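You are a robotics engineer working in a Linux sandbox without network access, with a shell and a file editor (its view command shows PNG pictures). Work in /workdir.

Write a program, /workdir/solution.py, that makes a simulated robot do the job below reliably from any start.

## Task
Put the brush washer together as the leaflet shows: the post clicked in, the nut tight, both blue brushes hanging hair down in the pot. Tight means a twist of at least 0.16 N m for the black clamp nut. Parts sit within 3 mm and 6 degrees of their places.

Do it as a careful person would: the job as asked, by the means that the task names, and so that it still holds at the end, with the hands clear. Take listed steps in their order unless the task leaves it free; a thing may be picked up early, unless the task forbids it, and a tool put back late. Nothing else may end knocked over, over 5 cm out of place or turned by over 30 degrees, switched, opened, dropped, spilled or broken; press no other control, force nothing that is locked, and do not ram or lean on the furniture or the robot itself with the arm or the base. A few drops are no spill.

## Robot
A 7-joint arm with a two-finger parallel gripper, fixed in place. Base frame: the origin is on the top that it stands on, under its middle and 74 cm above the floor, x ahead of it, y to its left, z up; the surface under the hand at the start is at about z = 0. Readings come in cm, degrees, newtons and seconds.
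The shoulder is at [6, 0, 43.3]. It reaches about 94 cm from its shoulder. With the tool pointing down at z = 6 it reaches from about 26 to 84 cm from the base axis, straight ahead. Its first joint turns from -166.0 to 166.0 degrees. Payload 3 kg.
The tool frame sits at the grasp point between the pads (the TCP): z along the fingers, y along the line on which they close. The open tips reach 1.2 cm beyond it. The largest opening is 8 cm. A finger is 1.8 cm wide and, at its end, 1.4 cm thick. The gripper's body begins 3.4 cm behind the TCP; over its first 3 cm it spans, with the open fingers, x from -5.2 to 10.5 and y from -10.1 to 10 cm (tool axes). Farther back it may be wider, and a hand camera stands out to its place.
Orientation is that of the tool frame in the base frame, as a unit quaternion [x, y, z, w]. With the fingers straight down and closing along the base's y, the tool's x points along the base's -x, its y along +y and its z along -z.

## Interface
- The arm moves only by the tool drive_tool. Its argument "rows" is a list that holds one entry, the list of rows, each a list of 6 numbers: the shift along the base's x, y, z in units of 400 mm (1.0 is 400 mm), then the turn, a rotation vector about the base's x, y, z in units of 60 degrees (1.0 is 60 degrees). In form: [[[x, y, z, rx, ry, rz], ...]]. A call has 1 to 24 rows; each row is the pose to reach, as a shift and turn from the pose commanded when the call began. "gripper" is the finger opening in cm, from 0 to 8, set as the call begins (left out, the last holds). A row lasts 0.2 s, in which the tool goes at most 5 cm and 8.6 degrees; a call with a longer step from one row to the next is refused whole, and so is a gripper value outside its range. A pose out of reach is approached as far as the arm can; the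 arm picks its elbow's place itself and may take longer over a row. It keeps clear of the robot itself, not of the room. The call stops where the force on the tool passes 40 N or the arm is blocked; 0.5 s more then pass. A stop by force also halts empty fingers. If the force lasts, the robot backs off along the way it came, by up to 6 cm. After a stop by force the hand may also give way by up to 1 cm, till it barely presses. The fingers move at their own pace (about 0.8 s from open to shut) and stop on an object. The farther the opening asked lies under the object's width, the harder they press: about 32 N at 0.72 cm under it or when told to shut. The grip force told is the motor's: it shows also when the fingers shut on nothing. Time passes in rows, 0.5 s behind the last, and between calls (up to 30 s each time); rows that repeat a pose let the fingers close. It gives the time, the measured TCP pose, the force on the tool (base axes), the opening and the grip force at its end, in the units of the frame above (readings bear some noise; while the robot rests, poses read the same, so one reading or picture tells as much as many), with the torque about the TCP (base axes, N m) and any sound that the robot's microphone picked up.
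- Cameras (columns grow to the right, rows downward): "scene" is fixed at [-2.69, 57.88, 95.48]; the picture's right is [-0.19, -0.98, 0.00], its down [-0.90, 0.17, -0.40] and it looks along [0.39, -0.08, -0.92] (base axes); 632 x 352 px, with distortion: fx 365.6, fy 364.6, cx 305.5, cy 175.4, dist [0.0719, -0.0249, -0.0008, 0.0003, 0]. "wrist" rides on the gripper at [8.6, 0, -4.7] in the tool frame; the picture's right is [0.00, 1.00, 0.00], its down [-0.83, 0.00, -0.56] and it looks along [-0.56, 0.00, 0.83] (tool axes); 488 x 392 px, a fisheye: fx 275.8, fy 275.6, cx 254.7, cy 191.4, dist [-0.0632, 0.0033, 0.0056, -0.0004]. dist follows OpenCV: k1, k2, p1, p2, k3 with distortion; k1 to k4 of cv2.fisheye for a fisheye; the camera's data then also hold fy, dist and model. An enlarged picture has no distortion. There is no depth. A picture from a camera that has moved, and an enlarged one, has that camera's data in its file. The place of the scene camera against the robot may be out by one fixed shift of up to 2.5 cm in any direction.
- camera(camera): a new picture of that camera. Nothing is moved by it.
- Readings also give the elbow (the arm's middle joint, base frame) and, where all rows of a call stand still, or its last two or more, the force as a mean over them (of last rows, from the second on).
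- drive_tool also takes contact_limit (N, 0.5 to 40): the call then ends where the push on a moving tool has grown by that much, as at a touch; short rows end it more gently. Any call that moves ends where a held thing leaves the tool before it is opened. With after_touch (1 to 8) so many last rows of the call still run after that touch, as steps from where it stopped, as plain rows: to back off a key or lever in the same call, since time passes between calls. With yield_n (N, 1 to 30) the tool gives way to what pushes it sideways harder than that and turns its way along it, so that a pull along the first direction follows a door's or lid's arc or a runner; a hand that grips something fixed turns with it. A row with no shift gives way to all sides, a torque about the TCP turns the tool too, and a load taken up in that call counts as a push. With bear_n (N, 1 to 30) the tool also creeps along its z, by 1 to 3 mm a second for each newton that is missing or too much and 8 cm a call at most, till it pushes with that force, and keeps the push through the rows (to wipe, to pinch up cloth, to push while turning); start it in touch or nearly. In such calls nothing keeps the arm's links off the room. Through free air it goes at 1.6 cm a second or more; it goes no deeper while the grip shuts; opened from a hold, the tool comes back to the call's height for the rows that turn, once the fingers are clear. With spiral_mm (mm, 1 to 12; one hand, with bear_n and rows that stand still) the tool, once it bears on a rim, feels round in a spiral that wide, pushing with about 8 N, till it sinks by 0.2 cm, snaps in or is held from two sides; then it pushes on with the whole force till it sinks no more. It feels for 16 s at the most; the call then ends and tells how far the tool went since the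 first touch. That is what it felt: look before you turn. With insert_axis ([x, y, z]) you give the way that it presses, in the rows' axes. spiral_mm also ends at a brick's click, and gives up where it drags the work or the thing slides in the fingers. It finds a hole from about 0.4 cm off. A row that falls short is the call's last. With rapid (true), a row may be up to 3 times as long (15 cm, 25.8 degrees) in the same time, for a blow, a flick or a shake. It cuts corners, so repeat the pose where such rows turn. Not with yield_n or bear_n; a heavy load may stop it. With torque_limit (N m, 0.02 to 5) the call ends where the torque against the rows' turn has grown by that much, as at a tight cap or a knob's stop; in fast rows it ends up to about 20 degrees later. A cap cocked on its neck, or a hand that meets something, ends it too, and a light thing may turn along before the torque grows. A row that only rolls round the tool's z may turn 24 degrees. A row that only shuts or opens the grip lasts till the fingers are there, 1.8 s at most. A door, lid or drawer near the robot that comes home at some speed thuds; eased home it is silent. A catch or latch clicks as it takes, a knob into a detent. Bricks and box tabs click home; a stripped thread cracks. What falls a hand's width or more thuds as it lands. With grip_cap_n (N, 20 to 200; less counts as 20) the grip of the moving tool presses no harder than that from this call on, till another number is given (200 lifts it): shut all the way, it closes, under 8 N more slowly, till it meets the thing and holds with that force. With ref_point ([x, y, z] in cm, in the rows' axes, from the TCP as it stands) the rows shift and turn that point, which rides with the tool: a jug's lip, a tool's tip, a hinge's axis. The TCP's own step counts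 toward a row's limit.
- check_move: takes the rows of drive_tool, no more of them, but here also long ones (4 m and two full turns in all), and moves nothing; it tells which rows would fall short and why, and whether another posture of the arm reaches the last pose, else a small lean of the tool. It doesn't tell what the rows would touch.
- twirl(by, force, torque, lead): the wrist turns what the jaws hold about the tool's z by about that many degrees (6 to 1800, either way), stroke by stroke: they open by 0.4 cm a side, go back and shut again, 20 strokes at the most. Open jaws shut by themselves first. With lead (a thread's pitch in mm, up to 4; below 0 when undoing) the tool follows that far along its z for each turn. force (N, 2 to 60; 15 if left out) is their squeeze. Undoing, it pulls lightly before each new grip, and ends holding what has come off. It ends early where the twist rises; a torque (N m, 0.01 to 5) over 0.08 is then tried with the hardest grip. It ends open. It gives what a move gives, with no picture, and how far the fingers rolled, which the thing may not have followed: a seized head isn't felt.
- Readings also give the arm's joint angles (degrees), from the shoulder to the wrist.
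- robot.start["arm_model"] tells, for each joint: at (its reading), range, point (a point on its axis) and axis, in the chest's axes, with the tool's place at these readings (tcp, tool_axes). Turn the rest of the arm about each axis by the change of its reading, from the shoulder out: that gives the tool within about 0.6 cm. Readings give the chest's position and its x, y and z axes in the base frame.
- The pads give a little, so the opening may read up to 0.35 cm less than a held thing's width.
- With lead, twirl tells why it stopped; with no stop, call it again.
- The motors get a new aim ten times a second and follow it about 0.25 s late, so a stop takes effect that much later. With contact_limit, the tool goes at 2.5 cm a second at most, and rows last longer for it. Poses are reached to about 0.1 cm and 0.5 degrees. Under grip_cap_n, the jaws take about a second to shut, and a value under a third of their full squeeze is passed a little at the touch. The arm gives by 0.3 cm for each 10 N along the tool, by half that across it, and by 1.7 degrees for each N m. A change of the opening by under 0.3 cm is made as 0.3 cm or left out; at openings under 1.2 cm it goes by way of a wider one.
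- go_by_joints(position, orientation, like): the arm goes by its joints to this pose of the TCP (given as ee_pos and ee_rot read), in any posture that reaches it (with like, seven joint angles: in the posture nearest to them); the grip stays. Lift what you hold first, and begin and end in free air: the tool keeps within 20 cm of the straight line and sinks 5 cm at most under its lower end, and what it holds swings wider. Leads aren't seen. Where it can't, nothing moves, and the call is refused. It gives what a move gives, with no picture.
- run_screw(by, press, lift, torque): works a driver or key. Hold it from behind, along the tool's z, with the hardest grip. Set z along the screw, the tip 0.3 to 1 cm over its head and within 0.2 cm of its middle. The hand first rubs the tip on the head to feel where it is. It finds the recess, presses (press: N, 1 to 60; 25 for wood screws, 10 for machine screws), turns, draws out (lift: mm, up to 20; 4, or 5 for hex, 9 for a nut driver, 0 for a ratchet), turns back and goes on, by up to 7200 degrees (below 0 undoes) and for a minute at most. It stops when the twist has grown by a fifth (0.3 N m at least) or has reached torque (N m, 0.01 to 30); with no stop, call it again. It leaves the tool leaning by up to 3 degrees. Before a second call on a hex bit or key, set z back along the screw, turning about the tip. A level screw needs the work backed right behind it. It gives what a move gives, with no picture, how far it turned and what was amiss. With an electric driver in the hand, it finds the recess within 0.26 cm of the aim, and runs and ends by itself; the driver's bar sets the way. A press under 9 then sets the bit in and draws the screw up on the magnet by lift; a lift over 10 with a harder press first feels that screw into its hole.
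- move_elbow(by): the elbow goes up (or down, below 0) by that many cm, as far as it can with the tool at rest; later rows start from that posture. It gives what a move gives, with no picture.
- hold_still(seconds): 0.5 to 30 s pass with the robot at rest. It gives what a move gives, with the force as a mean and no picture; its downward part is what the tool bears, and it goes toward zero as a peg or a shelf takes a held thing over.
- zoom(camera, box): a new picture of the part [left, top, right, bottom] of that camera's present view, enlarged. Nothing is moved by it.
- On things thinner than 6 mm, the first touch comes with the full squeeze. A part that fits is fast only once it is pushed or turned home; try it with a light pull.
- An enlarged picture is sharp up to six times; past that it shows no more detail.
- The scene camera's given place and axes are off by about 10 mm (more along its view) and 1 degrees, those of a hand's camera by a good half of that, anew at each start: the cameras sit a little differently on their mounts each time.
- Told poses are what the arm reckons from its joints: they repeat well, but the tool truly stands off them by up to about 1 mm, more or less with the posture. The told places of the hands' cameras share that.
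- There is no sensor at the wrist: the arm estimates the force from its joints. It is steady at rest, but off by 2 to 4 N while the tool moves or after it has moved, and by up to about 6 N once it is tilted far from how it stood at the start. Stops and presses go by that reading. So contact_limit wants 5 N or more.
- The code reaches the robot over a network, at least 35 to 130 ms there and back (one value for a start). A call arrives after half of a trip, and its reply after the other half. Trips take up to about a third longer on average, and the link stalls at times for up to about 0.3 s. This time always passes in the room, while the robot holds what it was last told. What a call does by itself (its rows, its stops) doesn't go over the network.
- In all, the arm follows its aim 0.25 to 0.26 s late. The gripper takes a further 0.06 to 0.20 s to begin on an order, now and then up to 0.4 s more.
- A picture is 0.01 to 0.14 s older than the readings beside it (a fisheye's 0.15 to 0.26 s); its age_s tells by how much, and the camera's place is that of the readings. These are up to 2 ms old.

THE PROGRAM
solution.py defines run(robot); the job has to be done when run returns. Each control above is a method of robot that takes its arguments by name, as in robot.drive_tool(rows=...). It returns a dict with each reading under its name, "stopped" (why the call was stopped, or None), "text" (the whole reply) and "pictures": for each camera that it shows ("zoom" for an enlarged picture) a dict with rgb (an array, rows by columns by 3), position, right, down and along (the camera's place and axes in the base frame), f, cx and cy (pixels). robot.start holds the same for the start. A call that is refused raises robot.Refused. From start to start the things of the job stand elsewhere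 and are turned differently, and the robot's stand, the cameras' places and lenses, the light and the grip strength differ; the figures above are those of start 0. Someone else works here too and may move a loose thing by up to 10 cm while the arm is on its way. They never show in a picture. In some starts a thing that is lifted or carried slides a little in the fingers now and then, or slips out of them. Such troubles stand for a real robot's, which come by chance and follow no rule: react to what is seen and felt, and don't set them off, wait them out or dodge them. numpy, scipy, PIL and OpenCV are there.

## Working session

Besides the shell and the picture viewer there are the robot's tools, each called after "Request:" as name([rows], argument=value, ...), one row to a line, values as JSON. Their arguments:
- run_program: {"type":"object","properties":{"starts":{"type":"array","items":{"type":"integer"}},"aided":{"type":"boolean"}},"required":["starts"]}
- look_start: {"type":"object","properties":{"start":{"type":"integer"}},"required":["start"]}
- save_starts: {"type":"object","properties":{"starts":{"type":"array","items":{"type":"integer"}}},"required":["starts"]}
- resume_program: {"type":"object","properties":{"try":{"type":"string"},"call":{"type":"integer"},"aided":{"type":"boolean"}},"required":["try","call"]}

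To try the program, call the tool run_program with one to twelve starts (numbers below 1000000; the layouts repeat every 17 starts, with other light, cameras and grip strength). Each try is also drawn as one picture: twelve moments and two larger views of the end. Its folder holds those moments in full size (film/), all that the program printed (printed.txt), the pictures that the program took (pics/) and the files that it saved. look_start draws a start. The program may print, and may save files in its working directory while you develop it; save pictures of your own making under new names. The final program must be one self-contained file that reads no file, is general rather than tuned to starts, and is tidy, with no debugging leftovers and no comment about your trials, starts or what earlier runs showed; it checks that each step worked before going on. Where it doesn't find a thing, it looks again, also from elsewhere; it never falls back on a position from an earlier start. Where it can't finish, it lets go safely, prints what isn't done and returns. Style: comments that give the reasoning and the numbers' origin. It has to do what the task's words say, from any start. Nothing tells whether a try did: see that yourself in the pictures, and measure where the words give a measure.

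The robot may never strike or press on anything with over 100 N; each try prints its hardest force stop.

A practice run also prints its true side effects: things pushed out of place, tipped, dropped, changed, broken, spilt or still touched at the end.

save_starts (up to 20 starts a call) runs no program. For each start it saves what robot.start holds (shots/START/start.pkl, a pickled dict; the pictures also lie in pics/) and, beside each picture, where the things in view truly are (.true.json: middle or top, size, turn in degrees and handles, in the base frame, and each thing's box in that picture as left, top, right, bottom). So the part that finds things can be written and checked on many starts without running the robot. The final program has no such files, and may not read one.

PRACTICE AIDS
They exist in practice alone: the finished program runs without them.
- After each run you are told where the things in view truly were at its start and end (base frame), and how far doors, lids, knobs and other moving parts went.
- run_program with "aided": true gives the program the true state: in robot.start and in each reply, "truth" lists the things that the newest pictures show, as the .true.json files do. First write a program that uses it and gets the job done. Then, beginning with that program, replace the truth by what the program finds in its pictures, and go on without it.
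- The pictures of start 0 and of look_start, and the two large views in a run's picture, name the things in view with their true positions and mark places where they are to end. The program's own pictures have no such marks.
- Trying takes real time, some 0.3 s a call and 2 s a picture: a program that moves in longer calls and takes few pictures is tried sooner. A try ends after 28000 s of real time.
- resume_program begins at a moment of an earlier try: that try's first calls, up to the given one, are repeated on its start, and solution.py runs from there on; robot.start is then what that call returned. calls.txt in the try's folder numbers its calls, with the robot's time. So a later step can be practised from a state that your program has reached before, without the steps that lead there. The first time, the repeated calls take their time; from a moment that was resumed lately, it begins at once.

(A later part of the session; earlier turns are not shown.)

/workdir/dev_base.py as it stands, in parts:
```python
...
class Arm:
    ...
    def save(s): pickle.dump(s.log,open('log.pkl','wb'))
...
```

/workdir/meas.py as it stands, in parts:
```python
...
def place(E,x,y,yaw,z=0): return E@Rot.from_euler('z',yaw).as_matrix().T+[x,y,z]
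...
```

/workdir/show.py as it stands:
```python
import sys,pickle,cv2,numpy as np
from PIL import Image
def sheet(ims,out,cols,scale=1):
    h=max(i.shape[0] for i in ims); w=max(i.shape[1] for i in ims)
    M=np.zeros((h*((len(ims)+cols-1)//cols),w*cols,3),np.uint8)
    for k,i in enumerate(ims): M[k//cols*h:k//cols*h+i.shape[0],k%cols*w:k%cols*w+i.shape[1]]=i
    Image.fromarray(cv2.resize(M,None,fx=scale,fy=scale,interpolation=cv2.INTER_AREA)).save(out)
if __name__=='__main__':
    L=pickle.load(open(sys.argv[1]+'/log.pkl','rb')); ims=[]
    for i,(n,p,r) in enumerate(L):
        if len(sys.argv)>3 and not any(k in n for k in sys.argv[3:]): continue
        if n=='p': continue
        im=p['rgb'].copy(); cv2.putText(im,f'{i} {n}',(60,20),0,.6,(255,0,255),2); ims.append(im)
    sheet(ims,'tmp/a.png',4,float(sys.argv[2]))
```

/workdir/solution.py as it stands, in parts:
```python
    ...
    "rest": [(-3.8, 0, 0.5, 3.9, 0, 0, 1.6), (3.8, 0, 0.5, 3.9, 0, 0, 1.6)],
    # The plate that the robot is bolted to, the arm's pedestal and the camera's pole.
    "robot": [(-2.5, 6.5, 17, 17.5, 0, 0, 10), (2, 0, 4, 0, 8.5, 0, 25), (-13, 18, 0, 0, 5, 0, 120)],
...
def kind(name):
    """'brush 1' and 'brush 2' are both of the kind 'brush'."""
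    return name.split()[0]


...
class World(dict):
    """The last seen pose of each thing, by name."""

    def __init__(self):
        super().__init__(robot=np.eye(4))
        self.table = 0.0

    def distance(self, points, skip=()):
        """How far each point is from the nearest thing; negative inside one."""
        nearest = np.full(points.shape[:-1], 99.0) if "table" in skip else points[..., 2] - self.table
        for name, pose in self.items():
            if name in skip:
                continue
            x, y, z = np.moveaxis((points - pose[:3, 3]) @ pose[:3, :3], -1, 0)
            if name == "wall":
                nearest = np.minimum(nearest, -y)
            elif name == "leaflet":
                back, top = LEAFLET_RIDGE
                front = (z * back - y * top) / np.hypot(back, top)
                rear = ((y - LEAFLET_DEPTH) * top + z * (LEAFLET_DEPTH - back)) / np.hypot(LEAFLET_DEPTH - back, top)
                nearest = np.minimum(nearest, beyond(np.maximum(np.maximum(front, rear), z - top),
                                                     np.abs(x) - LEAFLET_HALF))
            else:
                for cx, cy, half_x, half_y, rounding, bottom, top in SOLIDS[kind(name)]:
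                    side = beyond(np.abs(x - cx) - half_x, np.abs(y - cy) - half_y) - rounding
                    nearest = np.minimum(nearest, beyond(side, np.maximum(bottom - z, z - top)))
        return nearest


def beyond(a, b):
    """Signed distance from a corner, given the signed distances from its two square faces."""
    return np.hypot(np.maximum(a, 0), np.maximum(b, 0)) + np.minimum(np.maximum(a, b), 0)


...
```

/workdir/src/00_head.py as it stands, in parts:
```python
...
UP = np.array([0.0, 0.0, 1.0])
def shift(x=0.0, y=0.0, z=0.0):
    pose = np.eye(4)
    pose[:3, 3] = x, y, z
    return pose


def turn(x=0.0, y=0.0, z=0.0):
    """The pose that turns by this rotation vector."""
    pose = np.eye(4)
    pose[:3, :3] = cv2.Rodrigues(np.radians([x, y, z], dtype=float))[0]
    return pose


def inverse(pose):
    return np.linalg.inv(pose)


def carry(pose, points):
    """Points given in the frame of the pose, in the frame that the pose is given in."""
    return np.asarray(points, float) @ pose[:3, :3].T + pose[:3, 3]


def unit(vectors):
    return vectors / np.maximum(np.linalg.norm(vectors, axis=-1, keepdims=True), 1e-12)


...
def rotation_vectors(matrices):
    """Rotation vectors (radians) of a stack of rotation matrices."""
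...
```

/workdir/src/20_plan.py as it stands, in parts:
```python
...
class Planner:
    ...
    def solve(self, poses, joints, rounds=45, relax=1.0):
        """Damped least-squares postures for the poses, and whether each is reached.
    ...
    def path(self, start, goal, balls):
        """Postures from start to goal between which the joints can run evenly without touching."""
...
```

View /workdir/tmp/a.png

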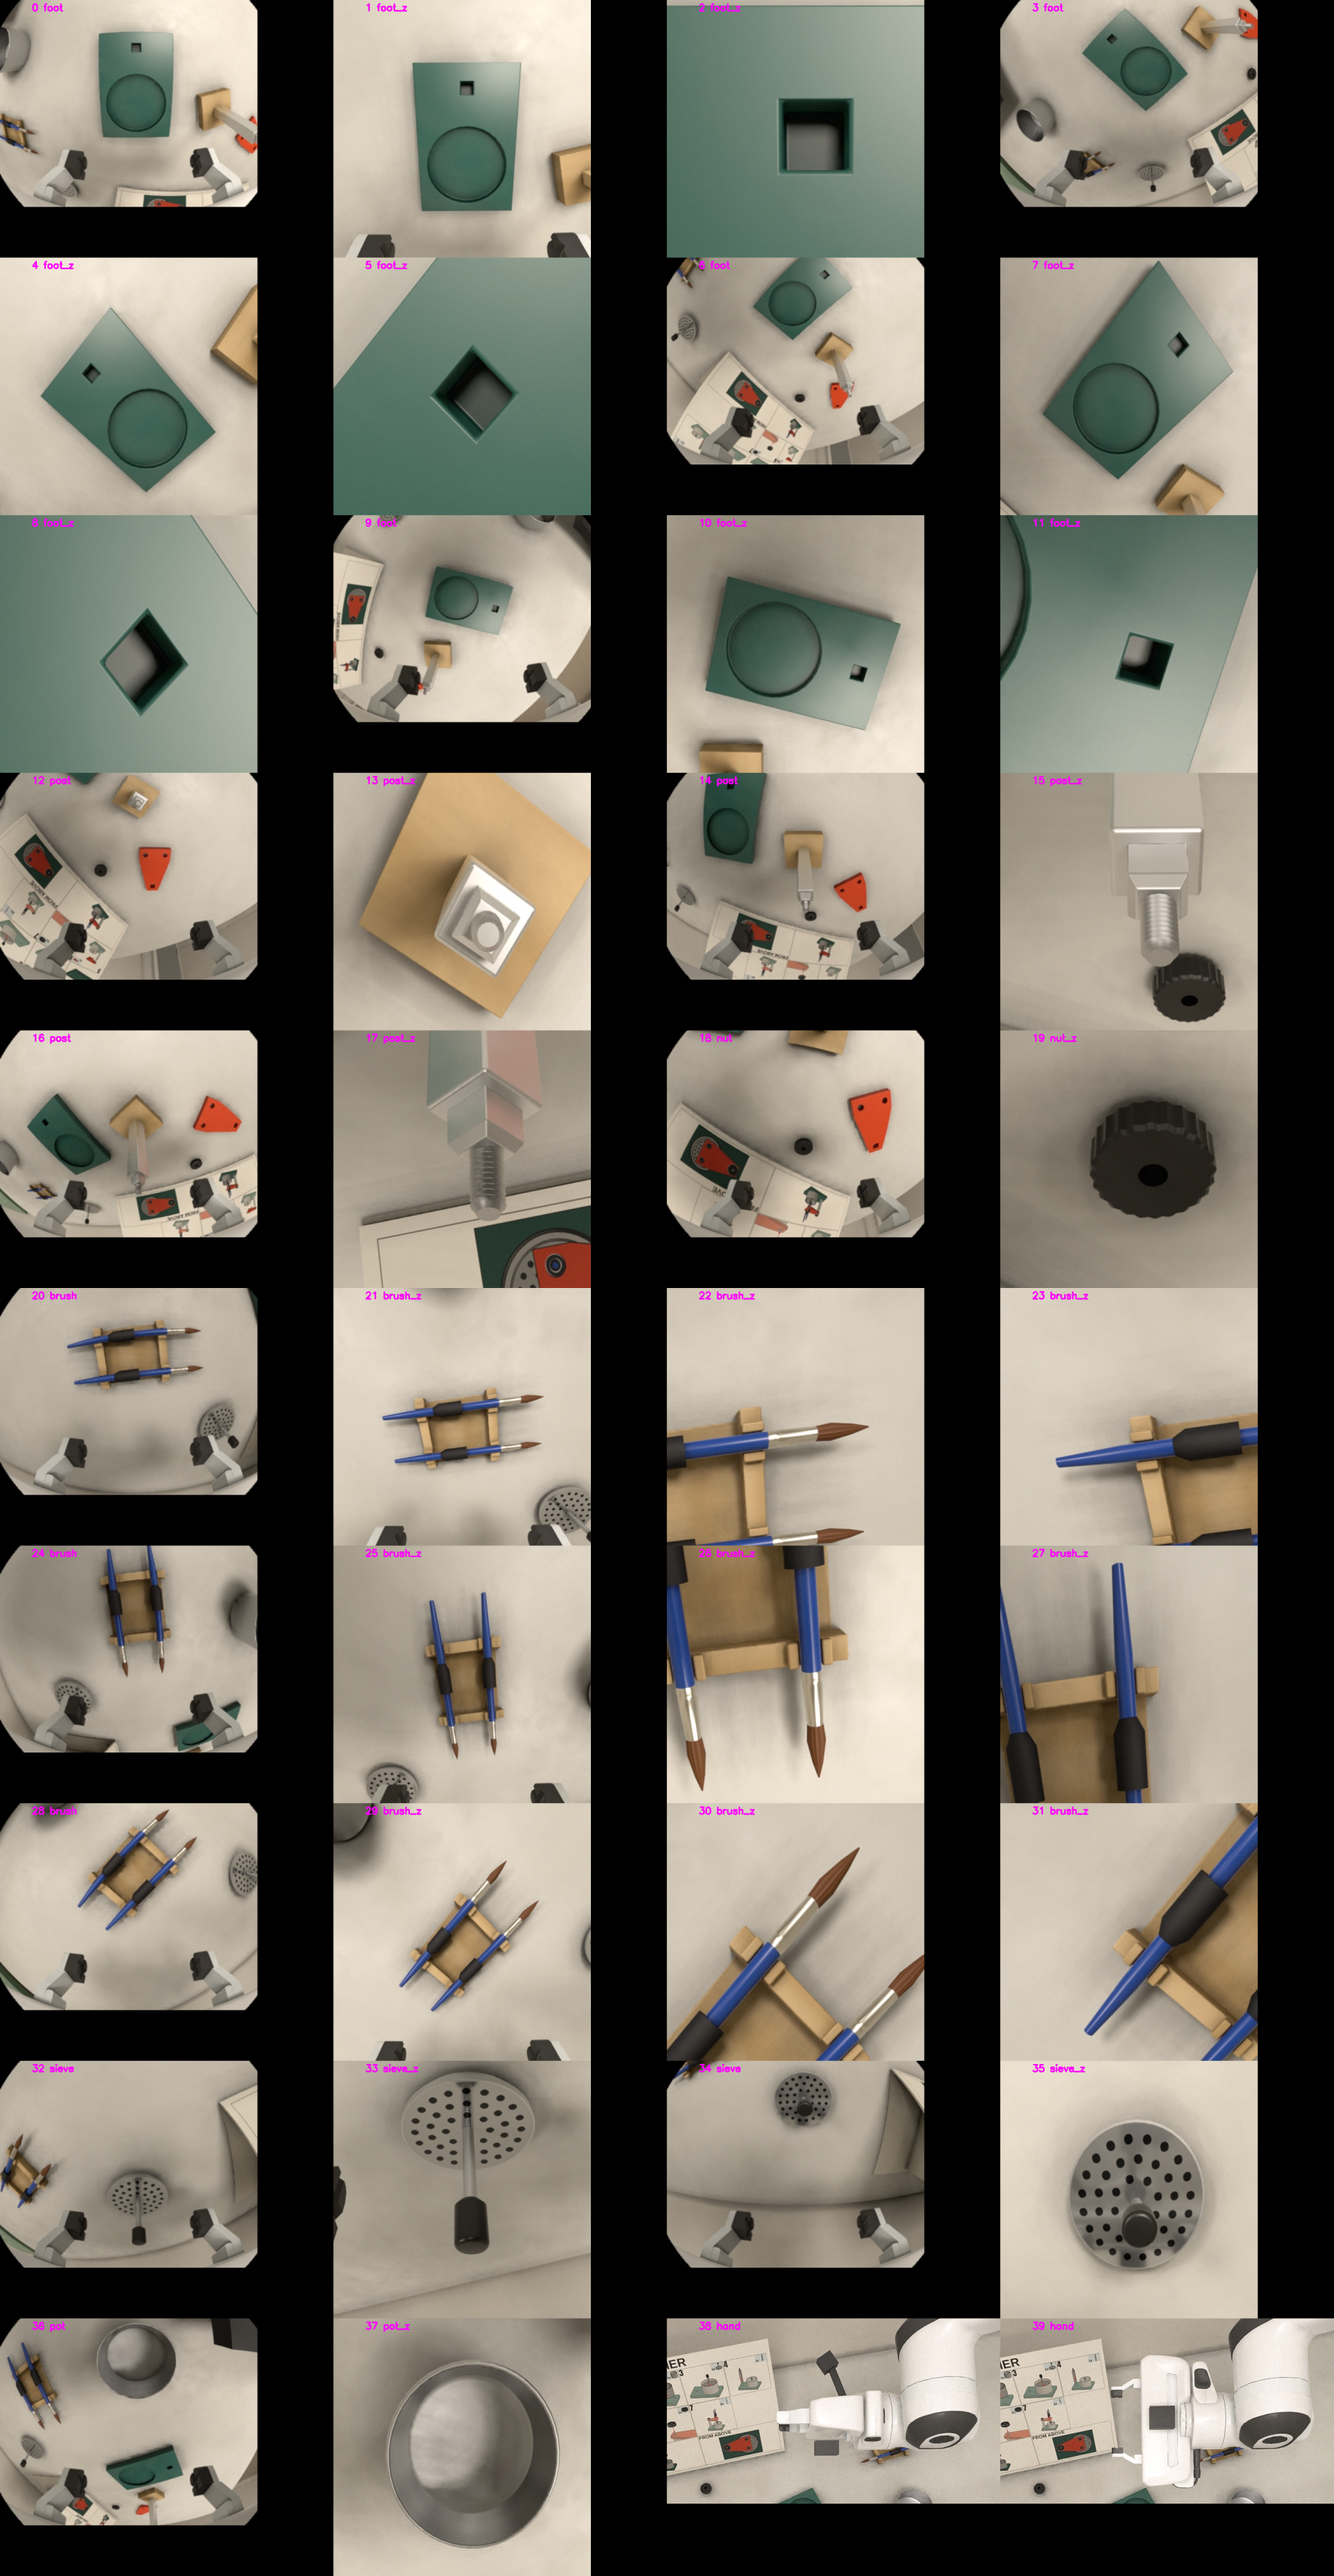

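```bash
cd /workdir && python3 - <<'E'
import pickle,numpy as np,glob
from scipy.spatial.transform import Rotation as R
np.set_printoptions(precision=3,suppress=True,linewidth=200)
for k in (0,1,2,3,7,9,15,17,20,1012):
    s=pickle.load(open(f'shots/{k}/start.pkl','rb')); p=s['pictures']['wrist']
    Rt=R.from_quat(s['ee_rot']).as_matrix()
    print(k,s['ee_pos'],s['ee_rot'],Rt.T@(p['position']-np.array(s['ee_pos'])),Rt.T@p['along'],Rt.T@p['right'],p['f'],p['fy'],p['cx'],p['cy'],p['rgb'].shape)
L=pickle.load(open('runs/004_start0/log.pkl','rb'))
for i in (1,2,13,15,19):
    p=L[i][1]; print({k:(v if k!='rgb' else v.shape) for k,v in p.items()})
E
grep -n zoom runs/004_start0/calls.txt | head -8
```

```text
0 [46.87, 12.52, 30.06] [0.0, 1.0, 0.0, 0.0] [ 8.69  0.01 -4.68] [-0.561  0.     0.828] [0.001 1.    0.   ] 275.8 275.6 254.7 191.4 (392, 488, 3)
1 [40.93, 25.54, 26.13] [0.001, 1.0, 0.0, -0.001] [ 8.479  0.053 -4.653] [-0.564  0.     0.826] [-0.001  1.    -0.001] 275.8 275.6 254.7 191.4 (392, 488, 3)
2 [30.35, 42.07, 30.14] [0.0, 1.0, 0.0, 0.0] [ 8.44  0.02 -4.66] [-0.562  0.001  0.827] [ 0.001  1.    -0.001] 275.8 275.6 254.7 191.4 (392, 488, 3)
3 [46.25, 3.6, 32.71] [0.001, 1.0, 0.0, 0.0] [ 8.64  -0.107 -4.69 ] [-0.563  0.001  0.827] [ 0.001  1.    -0.   ] 275.8 275.6 254.7 191.4 (392, 488, 3)
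7 [19.38, 36.2, 27.41] [-0.001, 1.0, 0.0, 0.0] [ 8.49   0.057 -4.67 ] [-0.564 -0.001  0.826] [0.001 1.    0.002] 275.8 275.6 254.7 191.4 (392, 488, 3)
9 [34.39, 36.24, 27.43] [0.001, 1.0, 0.0, 0.0] [ 8.49   0.003 -4.69 ] [-0.562  0.     0.827] [-0.     1.    -0.001] 275.8 275.6 254.7 191.4 (392, 488, 3)
15 [54.46, -12.94, 24.83] [0.001, 1.0, 0.0, 0.0] [ 8.65  -0.067 -4.68 ] [-0.561  0.001  0.828] [ 0.     1.    -0.001] 275.8 275.6 254.7 191.4 (392, 488, 3)
17 [36.91, 31.51, 26.88] [-0.001, 1.0, 0.0, 0.0] [ 8.47  -0.003 -4.65 ] [-0.562 -0.     0.827] [-0.001  1.    -0.   ] 275.8 275.6 254.7 191.4 (392, 488, 3)
20 [42.86, 9.69, 34.58] [-0.001, 1.0, -0.001, 0.0] [ 8.66   0.058 -4.69 ] [-0.563 -0.002  0.826] [-0.002  1.     0.001] 275.8 275.6 254.7 191.4 (392, 488, 3)
1012 [39.74, 34.46, 34.96] [0.0, 1.0, 0.001, 0.001] [ 8.531 -0.081 -4.677] [-0.562  0.     0.827] [0.001 1.    0.001] 275.8 275.6 254.7 191.4 (392, 488, 3)
{'position': array([22.25, 47.41, 21.59]), 'right': array([-0.257,  0.967,  0.002]), 'down': array([0.938, 0.248, 0.243]), 'along': array([ 0.234,  0.064, -0.97 ]), 'f': 358.8, 'cx': 247.7, 'cy': 306.3, 'age_s': 0.216, 'rgb': (488, 488, 3)}
{'position': array([22.25, 47.41, 21.59]), 'right': array([-0.257,  0.967,  0.002]), 'down': array([0.938, 0.248, 0.243]), 'along': array([ 0.234,  0.064, -0.97 ]), 'f': 1820.5, 'cx': 256.4, 'cy': 964.9, 'age_s': 0.229, 'rgb': (488, 488, 3)}
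{'position': array([24.42, 60.97, 26.94]), 'right': array([-0.867,  0.498,  0.001]), 'down': array([0.412, 0.716, 0.564]), 'along': array([ 0.28 ,  0.49 , -0.826]), 'f': 1181.5, 'cx': 255.8, 'cy': 937.7, 'age_s': 0.218, 'rgb': (488, 488, 3)}
{'position': array([16.29, 57.4 , 22.88]), 'right': array([-0.468,  0.884, -0.004]), 'down': array([0.73 , 0.389, 0.562]), 'along': array([ 0.498,  0.26 , -0.827]), 'f': 1598.5, 'cx': 248.1, 'cy': -73.2, 'age_s': 0.207, 'rgb': (488, 488, 3)}
{'position': array([28.44, 62.59, 17.84]), 'right': array([-0.642,  0.766, -0.001]), 'down': array([0.634, 0.532, 0.562]), 'along': array([ 0.431,  0.36 , -0.827]), 'f': 1820.5, 'cx': 258.7, 'cy': 53.1, 'age_s': 0.212, 'rgb': (488, 488, 3)}
5:5 6.2 s zoom
6:6 6.3 s zoom
11:11 10.8 s zoom
12:12 10.9 s zoom
18:18 16.6 s zoom
19:19 16.7 s zoom
24:24 20.7 s zoom
25:25 20.8 s zoom
```

```bash
cd /workdir && cat > src/10_parts.py <<'E'
# ---------------------------------------------------------------- shapes

def beyond(a, b):
    """Signed distance from a corner, given the signed distances from its two square faces."""
    return np.hypot(np.maximum(a, 0), np.maximum(b, 0)) + np.minimum(np.maximum(a, b), 0)


def along_lines(lines, spacing):
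    """Points spread along straight lines, and the lines' direction at each."""
    points, ways = [], []
    for a, b in np.array(lines, float):
        count = int(np.clip(np.linalg.norm(b - a) / spacing, 1, 40))
        points.append(a + (b - a) * ((np.arange(count)[:, None] + 1) / (count + 1)))
        ways.append(np.tile(unit(b - a), (count, 1)))
    return np.concatenate(points), np.concatenate(ways)


class Prism:
    """An upright convex solid between two heights.  One of no height is a hole's rim on a face."""

    def __init__(self, outline, bottom, top, colour=None):
        self.corners, self.bottom, self.top, self.colour = np.array(outline, float), bottom, top, colour
        normals = unit((np.roll(self.corners, -1, 0) - self.corners)[:, ::-1] * (1, -1))
        self.normals = np.r_[np.c_[normals, np.zeros(len(normals))], [UP, -UP]]
        self.offsets = np.r_[(normals * self.corners).sum(1), top, -bottom]

    def beside(self, points):
        return (points @ self.normals[:-2].T - self.offsets[:-2]).max(-1)

    def distance(self, points):
        return beyond(self.beside(points), np.maximum(self.bottom - points[..., 2], points[..., 2] - self.top))

    def edges(self, eye, spacing):
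        rims = [np.c_[self.corners, np.full(len(self.corners), z)] for z in sorted({self.bottom, self.top})]
        lines = [line for rim in rims for line in zip(rim, np.roll(rim, -1, 0))]
        return along_lines(lines + (list(zip(*rims)) if len(rims) > 1 else []), spacing)

    def hides(self, points, eye):
        """Whether the line from each point to the eye passes through it, not just along its skin."""
        slope = (eye - points) @ self.normals.T + 1e-9
        crossing = (self.offsets - 0.02 - points @ self.normals.T) / slope
        return np.where(slope < 0, crossing, 0).max(1).clip(0) < np.where(slope > 0, crossing, 1).min(1).clip(max=1)


def box(half_x, half_y, bottom, top, colour=None, x=0.0, y=0.0):
    return Prism([(x + a * half_x, y + b * half_y) for a, b in ((-1, -1), (1, -1), (1, 1), (-1, 1))],
                 bottom, top, colour)


class Rod(Prism):
    """A round upright solid, which may taper to another radius at its top."""

    def __init__(self, radius, bottom, top, colour=None, x=0.0, y=0.0, to=None):
        self.centre, self.radii = np.array([x, y, 0.0]), (radius, radius if to is None else to)
        super().__init__(self.ring(np.arange(16) * np.pi / 8, min(self.radii), 0)[:, :2], bottom, top, colour)

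    def ring(self, angles, radius, z):
        return self.centre + np.c_[radius * np.cos(angles), radius * np.sin(angles), np.full(len(angles), z)]

    def beside(self, points):
        return np.hypot(points[..., 0] - self.centre[0], points[..., 1] - self.centre[1]) - max(self.radii)

    def edges(self, eye, spacing):
        found, ends = [], list(zip(self.radii, (self.bottom, self.top)))
        for radius, z in dict.fromkeys(ends):
            angles = np.linspace(0, 2 * np.pi, int(np.clip(2 * np.pi * radius / spacing, 4, 90)), endpoint=False)
            found.append((self.ring(angles, radius, z), np.c_[-np.sin(angles), np.cos(angles), 0 * angles]))
        x, y, z = eye - self.centre
        if self.top > self.bottom:
            # Its sides show where a line from the eye just touches it, as wide as it is at the eye's height.
            wide = self.radii[0] + (self.radii[1] - self.radii[0]) * (z - self.bottom) / (self.top - self.bottom)
            if abs(wide) < np.hypot(x, y):
                angles = np.arctan2(y, x) + np.arccos(wide / np.hypot(x, y)) * np.array([-1, 1])
                found.append(along_lines(list(zip(*(self.ring(angles, *end) for end in ends))), spacing))
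        return tuple(np.concatenate(each) for each in zip(*found))


# ---------------------------------------------------------------- the parts
# Sizes were measured in close-up pictures.  The parts' own frames have z up as assembled, and:
#   foot    origin under its middle, x towards the round recess
#   pot, sieve, nut    origin under their middle
#   post    origin at the shoulder that sits on the foot
#   hanger  origin under its square hole, x towards the brush holes
#   brush   origin at the collar's face that rests on the hanger
#   leaflet origin at the middle of its front's lower edge, y to its back

FOOT_TOP, SOCKET_X, RECESS_X, RECESS_FLOOR = 1.8, -5.49, 2.5, 1.0
POT_RADIUS, POT_TOP, POT_WALL = 4.2, 6.0, 0.1
POST_SHOULDER, POST_TOP, POST_BOTTOM, BLOCK_TOP = 10.0, 12.0, -1.4, 2.0
HANGER_TOP, HOLES = 1.0, ((8.0, -2.0), (8.0, 2.0))
NUT_TOP, PITCH = 1.3, 0.1
BRUSH_TIP, BRUSH_ON_REST = -8.5, 1.6
LEAFLET_HALF, LEAFLET_RIDGE, LEAFLET_DEPTH = 21.0, (13.4, 26.5), 19.3

SOLIDS = {
    "foot": [box(7.8, 5.2, 0, FOOT_TOP, "green"), Rod(4.3, FOOT_TOP, FOOT_TOP, x=RECESS_X),
             box(0.71, 0.71, FOOT_TOP, FOOT_TOP, x=SOCKET_X)],
    "pot": [Rod(POT_RADIUS, 0, POT_TOP, "grey"), Rod(POT_RADIUS - POT_WALL, POT_TOP, POT_TOP)],
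    "sieve": [Rod(3.6, 0, 0.4), Rod(0.3, 0.4, 5.2), Rod(0.7, 5.2, 7.0, "black")],
    "post": [box(0.6, 0.6, POST_BOTTOM, 0), box(0.8, 0.8, 0, POST_SHOULDER),
             box(0.5, 0.5, POST_SHOULDER, 10.7), Rod(0.3, 10.9, POST_TOP)],
    "block": [box(3, 3, 0, BLOCK_TOP, "wood")],
    "hanger": [Prism([(-1.3, -1.3), (6.5, -3.2), (9.4, -3.2), (9.4, 3.2), (6.5, 3.2), (-1.3, 1.3)],
                     0, HANGER_TOP, "red"), box(0.53, 0.53, HANGER_TOP, HANGER_TOP),
               *(Rod(0.48, HANGER_TOP, HANGER_TOP, x=x, y=y) for x, y in HOLES)],
    "nut": [Rod(1.38, 0, NUT_TOP, "black"), Rod(0.3, NUT_TOP, NUT_TOP)],
    "brush": [Rod(0.03, BRUSH_TIP, -6.75, to=0.37), Rod(0.37, -6.75, -6.1, to=0.3),
              Rod(0.3, -6.1, -3.9, to=0.39), Rod(0.39, -3.9, 0, "blue"), Rod(0.7, 0, 2.4, "black"),
              Rod(0.7, 2.4, 3.0, to=0.42), Rod(0.39, 3.0, 5.5, "blue"), Rod(0.39, 5.5, 8.5, to=0.2)],
    "rest": [box(0.5, 3.9, 0, 1.6, x=-3.8), box(0.5, 3.9, 0, 1.6, x=3.8)],
    # The plate that the robot is bolted to, the arm's pedestal and the camera's pole.
    "robot": [box(17, 17.5, 0, 10, x=-2.5, y=6.5), box(12.5, 8.5, 0, 25, x=2), Rod(5, 0, 120, x=-13, y=18)],
    "wall": [box(300, 10, 0, 200, y=10)],
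    # The leaflet's triangle, lying on its side: see PRISM_OF_LEAFLET.
    "leaflet": [Prism([(0, 0), (LEAFLET_DEPTH, 0), LEAFLET_RIDGE], -LEAFLET_HALF, LEAFLET_HALF)],
}

# Where the parts belong, in the foot's frame.
SEAT = {"pot": shift(RECESS_X, 0, RECESS_FLOOR),
        "sieve": shift(RECESS_X, 0, RECESS_FLOOR + POT_WALL),
        "post": shift(SOCKET_X, 0, FOOT_TOP),
        "hanger": shift(SOCKET_X, 0, FOOT_TOP + POST_SHOULDER),
        "nut": shift(SOCKET_X, 0, FOOT_TOP + POST_SHOULDER + HANGER_TOP)}


def kind(name):
    """'brush 1' and 'brush 2' are both of the kind 'brush'."""
    return name.split()[0]


def bodies(name):
    """The solids of a thing, without the rims drawn on them."""
    return [solid for solid in SOLIDS[kind(name)] if solid.top > solid.bottom]


def balls_of(name):
    """Balls (x, y, z, radius) along a part's edges, to keep it clear of things when carried."""
    points = np.concatenate([solid.edges(100 * UP, 1.5)[0] for solid in bodies(name)])
    return np.c_[points, np.full(len(points), 0.1)]


class World(dict):
    """The last seen pose of each thing, by name."""

    def __init__(self):
        super().__init__(robot=np.eye(4))
        self.table = 0.0

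    def distance(self, points, skip=()):
        """How far each point is from the nearest thing; negative inside one."""
        nearest = np.full(points.shape[:-1], 99.0) if "table" in skip else points[..., 2] - self.table
        for name, pose in self.items():
            if name not in skip:
                local = carry(inverse(pose), points)
                for solid in bodies(name):
                    nearest = np.minimum(nearest, solid.distance(local))
        return nearest


E
cat > src/40_see.py <<'E'
# ---------------------------------------------------------------- pictures

def nudge(x):
    """The small change of pose given as a shift and a rotation vector."""
    return shift(*x[:3]) @ turn(*x[3:6])


def hand_solids(width):
    """What the hand hides from its own camera, in the tool frame: pads, their holders and the body."""
    fingers = [box(half_x, (outer - inner) / 2, back, front, y=side * (width + inner + outer) / 2)
               for side in (-1, 1)
               for half_x, inner, outer, back, front in ((1.0, -0.05, 1.5, -1.3, 1.3), (1.1, 0.5, 3.0, -3.4, -0.6))]
    return fingers + [box(3.1, 10.2, -12, -3.2)]


class View:
    """A picture of the hand camera, with the tool's pose and what the hand hid at that time."""

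    def __init__(self, picture, tool, mount, width, held=None):
        self.picture, self.tool, self.mount = picture, tool, mount
        self.size = np.array(picture["rgb"].shape[1::-1])
        # The square root evens out the grain between dark and bright.
        self.image = cv2.GaussianBlur(np.sqrt(picture["rgb"].astype(np.float32) / 255), (0, 0), 0.7)
        self.hand = hand_solids(width)
        self.held = held or {}

    @property
    def camera(self):
        return self.tool @ self.mount

    def project(self, points):
        """Pixels of points in the camera's frame."""
        lens = self.picture
        if "dist" not in lens:
            return lens["f"] * points[..., :2] / np.maximum(points[..., 2:], 0.1) + (lens["cx"], lens["cy"])
        side = np.hypot(points[..., 0], points[..., 1]) + 1e-9
        angle = np.arctan2(side, points[..., 2])
        bent = angle * np.polyval([*lens["dist"][::-1], 1], angle ** 2) / side
        # The fisheye counts from the corner of its first pixel, the arrays from that pixel's middle.
        return points[..., :2] * bent[..., None] * (lens["f"], lens["fy"]) + (lens["cx"] - 0.5, lens["cy"] - 0.5)

    def pixels(self, points):
        return self.project(carry(inverse(self.camera), points))

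    def covers(self, pixels):
        """Whether pixels lie in the picture, and off the fisheye's dark corners."""
        inside = ((pixels > 3) & (pixels < self.size - 4)).all(-1)
        if "dist" in self.picture:
            inside &= np.linalg.norm(pixels - (self.picture["cx"], self.picture["cy"]), axis=-1) < FISHEYE_RIM
        return inside

    def shows(self, points, things):
        """Whether points are in the picture and not behind the hand, its load or one of the things."""
        seen = self.covers(self.pixels(points))
        screens = [(self.tool, self.hand)] + [(pose, bodies(name)) for name, pose in {**self.held, **things}.items()]
        for pose, solids in screens:
            back = inverse(pose)
            local, eye = carry(back, points), carry(back, self.camera[:3, 3])
            for solid in solids:
                seen &= ~solid.hides(local, eye)
        return seen

    def outline(self, name, pose, things):
        """The edges of a thing that should show: points and directions, in its own frame."""
        eye = carry(inverse(pose), self.camera[:3, 3])
        spacing = 5 * np.linalg.norm(eye) / self.picture["f"]
        points, ways = (np.concatenate(each) for each in
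                        zip(*(solid.edges(eye, spacing) for solid in SOLIDS[kind(name)])))
        seen = self.shows(carry(pose, points), {**things, name: pose})
        return points[seen], ways[seen]

    def across(self, points, ways):
        """Pixels of edge points given in the camera's frame, and the directions square to the edges."""
        pixels = self.project(points)
        return pixels, unit(self.project(points + 0.02 * ways) - pixels)[..., ::-1] * (-1, 1)

    def seek(self, pixels, normals, reach):
        """Offsets along the normals to the best edge within reach pixels, and that edge's contrast."""
        steps = np.linspace(-1, 1, 25) * (reach + 1)
        stride = steps[1] - steps[0]
        spots = (pixels[:, None, None] + normals[:, None, None] * steps[:, None, None]
                 + normals[:, None, None, ::-1] * (-1, 1) * np.arange(-2, 3)[:, None]).astype(np.float32)
        spots = spots.reshape(len(pixels), -1, 2)
        profile = cv2.remap(self.image, spots, None, cv2.INTER_LINEAR, borderMode=cv2.BORDER_REPLICATE)
        profile = profile.reshape(len(pixels), len(steps), 5, 3).mean(2)
        slope = np.linalg.norm(np.gradient(profile, axis=1), axis=2) / min(stride, 1)
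        before, here, after = slope[:, :-2], slope[:, 1:-1], slope[:, 2:]
        # Of several edges a near one is preferred, unless it is much fainter.
        merit = ((here >= before) & (here > after)) * here * np.exp(-2 * (steps[1:-1] / reach) ** 2)
        best = np.arange(len(pixels)), merit.argmax(1)
        fine = 0.5 * (before - after)[best] / np.minimum((before - 2 * here + after)[best], -1e-9)
        return steps[1:-1][best[1]] + stride * fine.clip(-1, 1), here[best] * (merit[best] > 0)


FISHEYE_RIM = 255                        # pixels from the middle
FAINT = 0.012                            # an edge's least slope per pixel, about twice the grain's


def fit(views, place, spread, reach, things):
    """Finds the unknowns that lay the edges of things on those in the pictures.

    place(x, view) gives the things' poses by name, and the camera's pose.  The unknowns are expected
    within spread of zero, the edges within reach cm of where they then lie.  Also gives the share of
    the edges that were found."""
    spread = np.array(spread, float)
    x = np.zeros(len(spread))
    outlines = [{name: view.outline(name, pose, {**things, **poses}) for name, pose in poses.items()}
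                for view in views for poses in [place(x, view)[0]]]
    used = [(view, outline) for view, outline in zip(views, outlines) if sum(len(p) for p, _ in outline.values()) > 5]
    if not used:
        return x, 0.0

    def seen(x, view, outline):
        poses, camera = place(x * spread, view)
        frames = {name: inverse(camera) @ pose for name, pose in poses.items()}
        return (np.concatenate([carry(frames[name], points) for name, (points, _) in outline.items()]),
                np.concatenate([ways @ frames[name][:3, :3].T for name, (_, ways) in outline.items()]))

    for scale in reach * 0.62 ** np.arange(8):
        normal, pull, hits = np.eye(len(x)), -x, []
        for view, outline in used:
            points, ways = seen(x, view, outline)
            pixels, normals = view.across(points, ways)
            per_cm = view.picture["f"] / np.median(np.linalg.norm(points, axis=1))
            span = max(scale * per_cm, 2.0)
            offsets, contrast = view.seek(pixels, normals, span)
            slopes = np.stack([((view.project(seen(x + 0.01 * step, view, outline)[0]) - pixels) * normals).sum(1)
                               for step in np.eye(len(x))], 1) / 0.01
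            # Neighbouring points err alike, so each counts as good to a pixel or to 0.2 mm only.
            error = max(1.0, 0.02 * per_cm, span / 3)
            weights = np.clip(contrast / FAINT - 0.7, 0, 2) / 2 / (1 + (2 * offsets / error) ** 2) / error ** 2
            normal += slopes.T @ (slopes * weights[:, None])
            pull += slopes.T @ (offsets * weights)
            hits.append((contrast > FAINT) & (np.abs(offsets) < max(1.0, 0.03 * per_cm)))
        x = x + np.linalg.solve(normal, pull)
    return x * spread, np.concatenate(hits).mean()


E
cat > dev_v.py <<'E'
import pickle,glob,sys
for f in sorted(glob.glob('/workdir/src/*.py')): exec(compile(open(f).read(),f,'exec'))
from show import sheet
np.set_printoptions(precision=3,suppress=True,linewidth=200)
RM=Rotation.from_matrix(np.c_[[0,1,0],[-.8273,0,-.5617],[-.5617,0,.8273]]).as_matrix()
M0=shift(8.58,0,-4.75); M0[:3,:3]=RM
def views_of(L,mount):
    out=[]; last=None
    for n,p,r in L:
        if p['rgb'].shape[1]!=488: out.append(None); continue
        if 'dist' in p or last is None or np.abs(last[:3,3]-r['ee_pos']).max()>0.02:
            last=shift(*r['ee_pos']); last[:3,:3]=Rotation.from_matrix(np.c_[p['right'],p['down'],p['along']]).as_matrix()@RM.T
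        out.append(View(p,last,mount,r['width']))
    return out
def draw(v,poses,things={},k=1.5,hand=False,im=None,col=(255,0,255)):
    if im is None: im=cv2.resize(v.picture['rgb'],None,fx=k,fy=k,interpolation=cv2.INTER_CUBIC)
    P=[carry(pose,v.outline(n,pose,{**things,**poses})[0]) for n,pose in poses.items()]
    if hand: P+=[carry(v.tool,s.edges(UP,.15)[0]) for s in v.hand]
    if P:
      for u in v.pixels(np.concatenate(P)):
        if np.abs(u).max()<5000: cv2.circle(im,tuple(int(round(a)) for a in ((u+.5)*k-.5)*8),7,col,-1,cv2.LINE_AA,3)
    return im
def load(r): return pickle.load(open(glob.glob(f'/workdir/runs/{r}*')[0]+'/log.pkl','rb'))
def ps(P): return np.r_[P[:3,3],np.degrees(rotation_vectors(P[:3,:3]))].round(3)
E
cat > tmp/t1.py <<'E'
import sys; sys.path.insert(0,'.')
from dev_v import *
import time
L=load('004')+load('003'); mount=M0.copy(); V=views_of(L,mount)
fv=[v for v,(n,p,r) in zip(V,L) if n[:4]=='foot']
F=shift(25,48.1)@turn(z=15)
t=time.time()
x,s=fit(fv,lambda x,v:({'foot':F@nudge(x)},v.camera@nudge(x[6:])),[.5,.5,.5,.05,.05,2,.4,.4,.4,.7,.7,.7],.8,{})
print(x,s,time.time()-t); F=F@nudge(x); mount[:]=mount@nudge(x[6:]); print(ps(F),ps(inverse(M0)@mount),mount[:3,3]-M0[:3,3]); tz=F[2,3]
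np.save('tmp/mount0.npy',mount)
W={'pot':shift(23.1,23.1,tz),'sieve':shift(52.4,37.2,tz),'hanger':shift(29.5,77.6,tz)@turn(z=-120)@shift(-4.05),'nut':shift(39.4,71.6,tz),'block':shift(25.1,62,tz)@turn(z=-62),'brush 1':shift(39.2,23.1,tz+1.6)@turn(z=7)@turn(x=90)}
ims=[]
for n,P in W.items():
    vs=[v for v,(m,p,r) in zip(V,L) if m.startswith(kind(n).replace('block','post'))]
    extra=(lambda Q:{'post':Q@shift(z=2)}) if n=='block' else (lambda Q:{})
    x,s=fit(vs,lambda x,v:({n:P@nudge(x),**extra(P@nudge(x))},v.camera),[.3,.3,.3,1,1,1],.4,{})
    print(n,x,round(s,2)); Q=P@nudge(x)
    zs=[v for v in vs if 'dist' not in v.picture]
    ims+=[draw(v,{n:Q,**extra(Q)},k=1.2,hand=True) for v in (zs[:2] if n!='brush 1' else zs[1:3])]
ims+=[draw(V[0],{'foot':F},k=1.2,hand=True)]
sheet(ims,'tmp/a.png',3)
E
python3 tmp/t1.py
```

```text
[-0.023  0.054 -0.117 -0.014  0.03  -0.359 -0.29  -0.228  0.076  0.169  0.086  0.37 ] 0.9311853619729514 0.2315506935119629
[24.964 48.146 -0.117 -0.018  0.028 14.641] [-0.29  -0.228  0.076  0.169  0.086  0.37 ] [ 0.146 -0.29   0.191]
pot [ 0.001 -0.017 -0.062 -0.063 -0.542  0.057] 0.71
sieve [ 0.059  0.037  0.035 -0.398 -0.477 -0.144] 0.5
hanger [-0.036  0.013 -0.011  1.028  0.501 -0.007] 0.9
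nut [ 0.103  0.178 -0.225  0.184 -1.521 -0.026] 0.69
block [-0.09  -0.056  0.092 -0.166  0.135  0.161] 0.68
brush 1 [ 0.021 -0.041 -0.001 -0.008 -0.061 -0.02 ] 0.72
```

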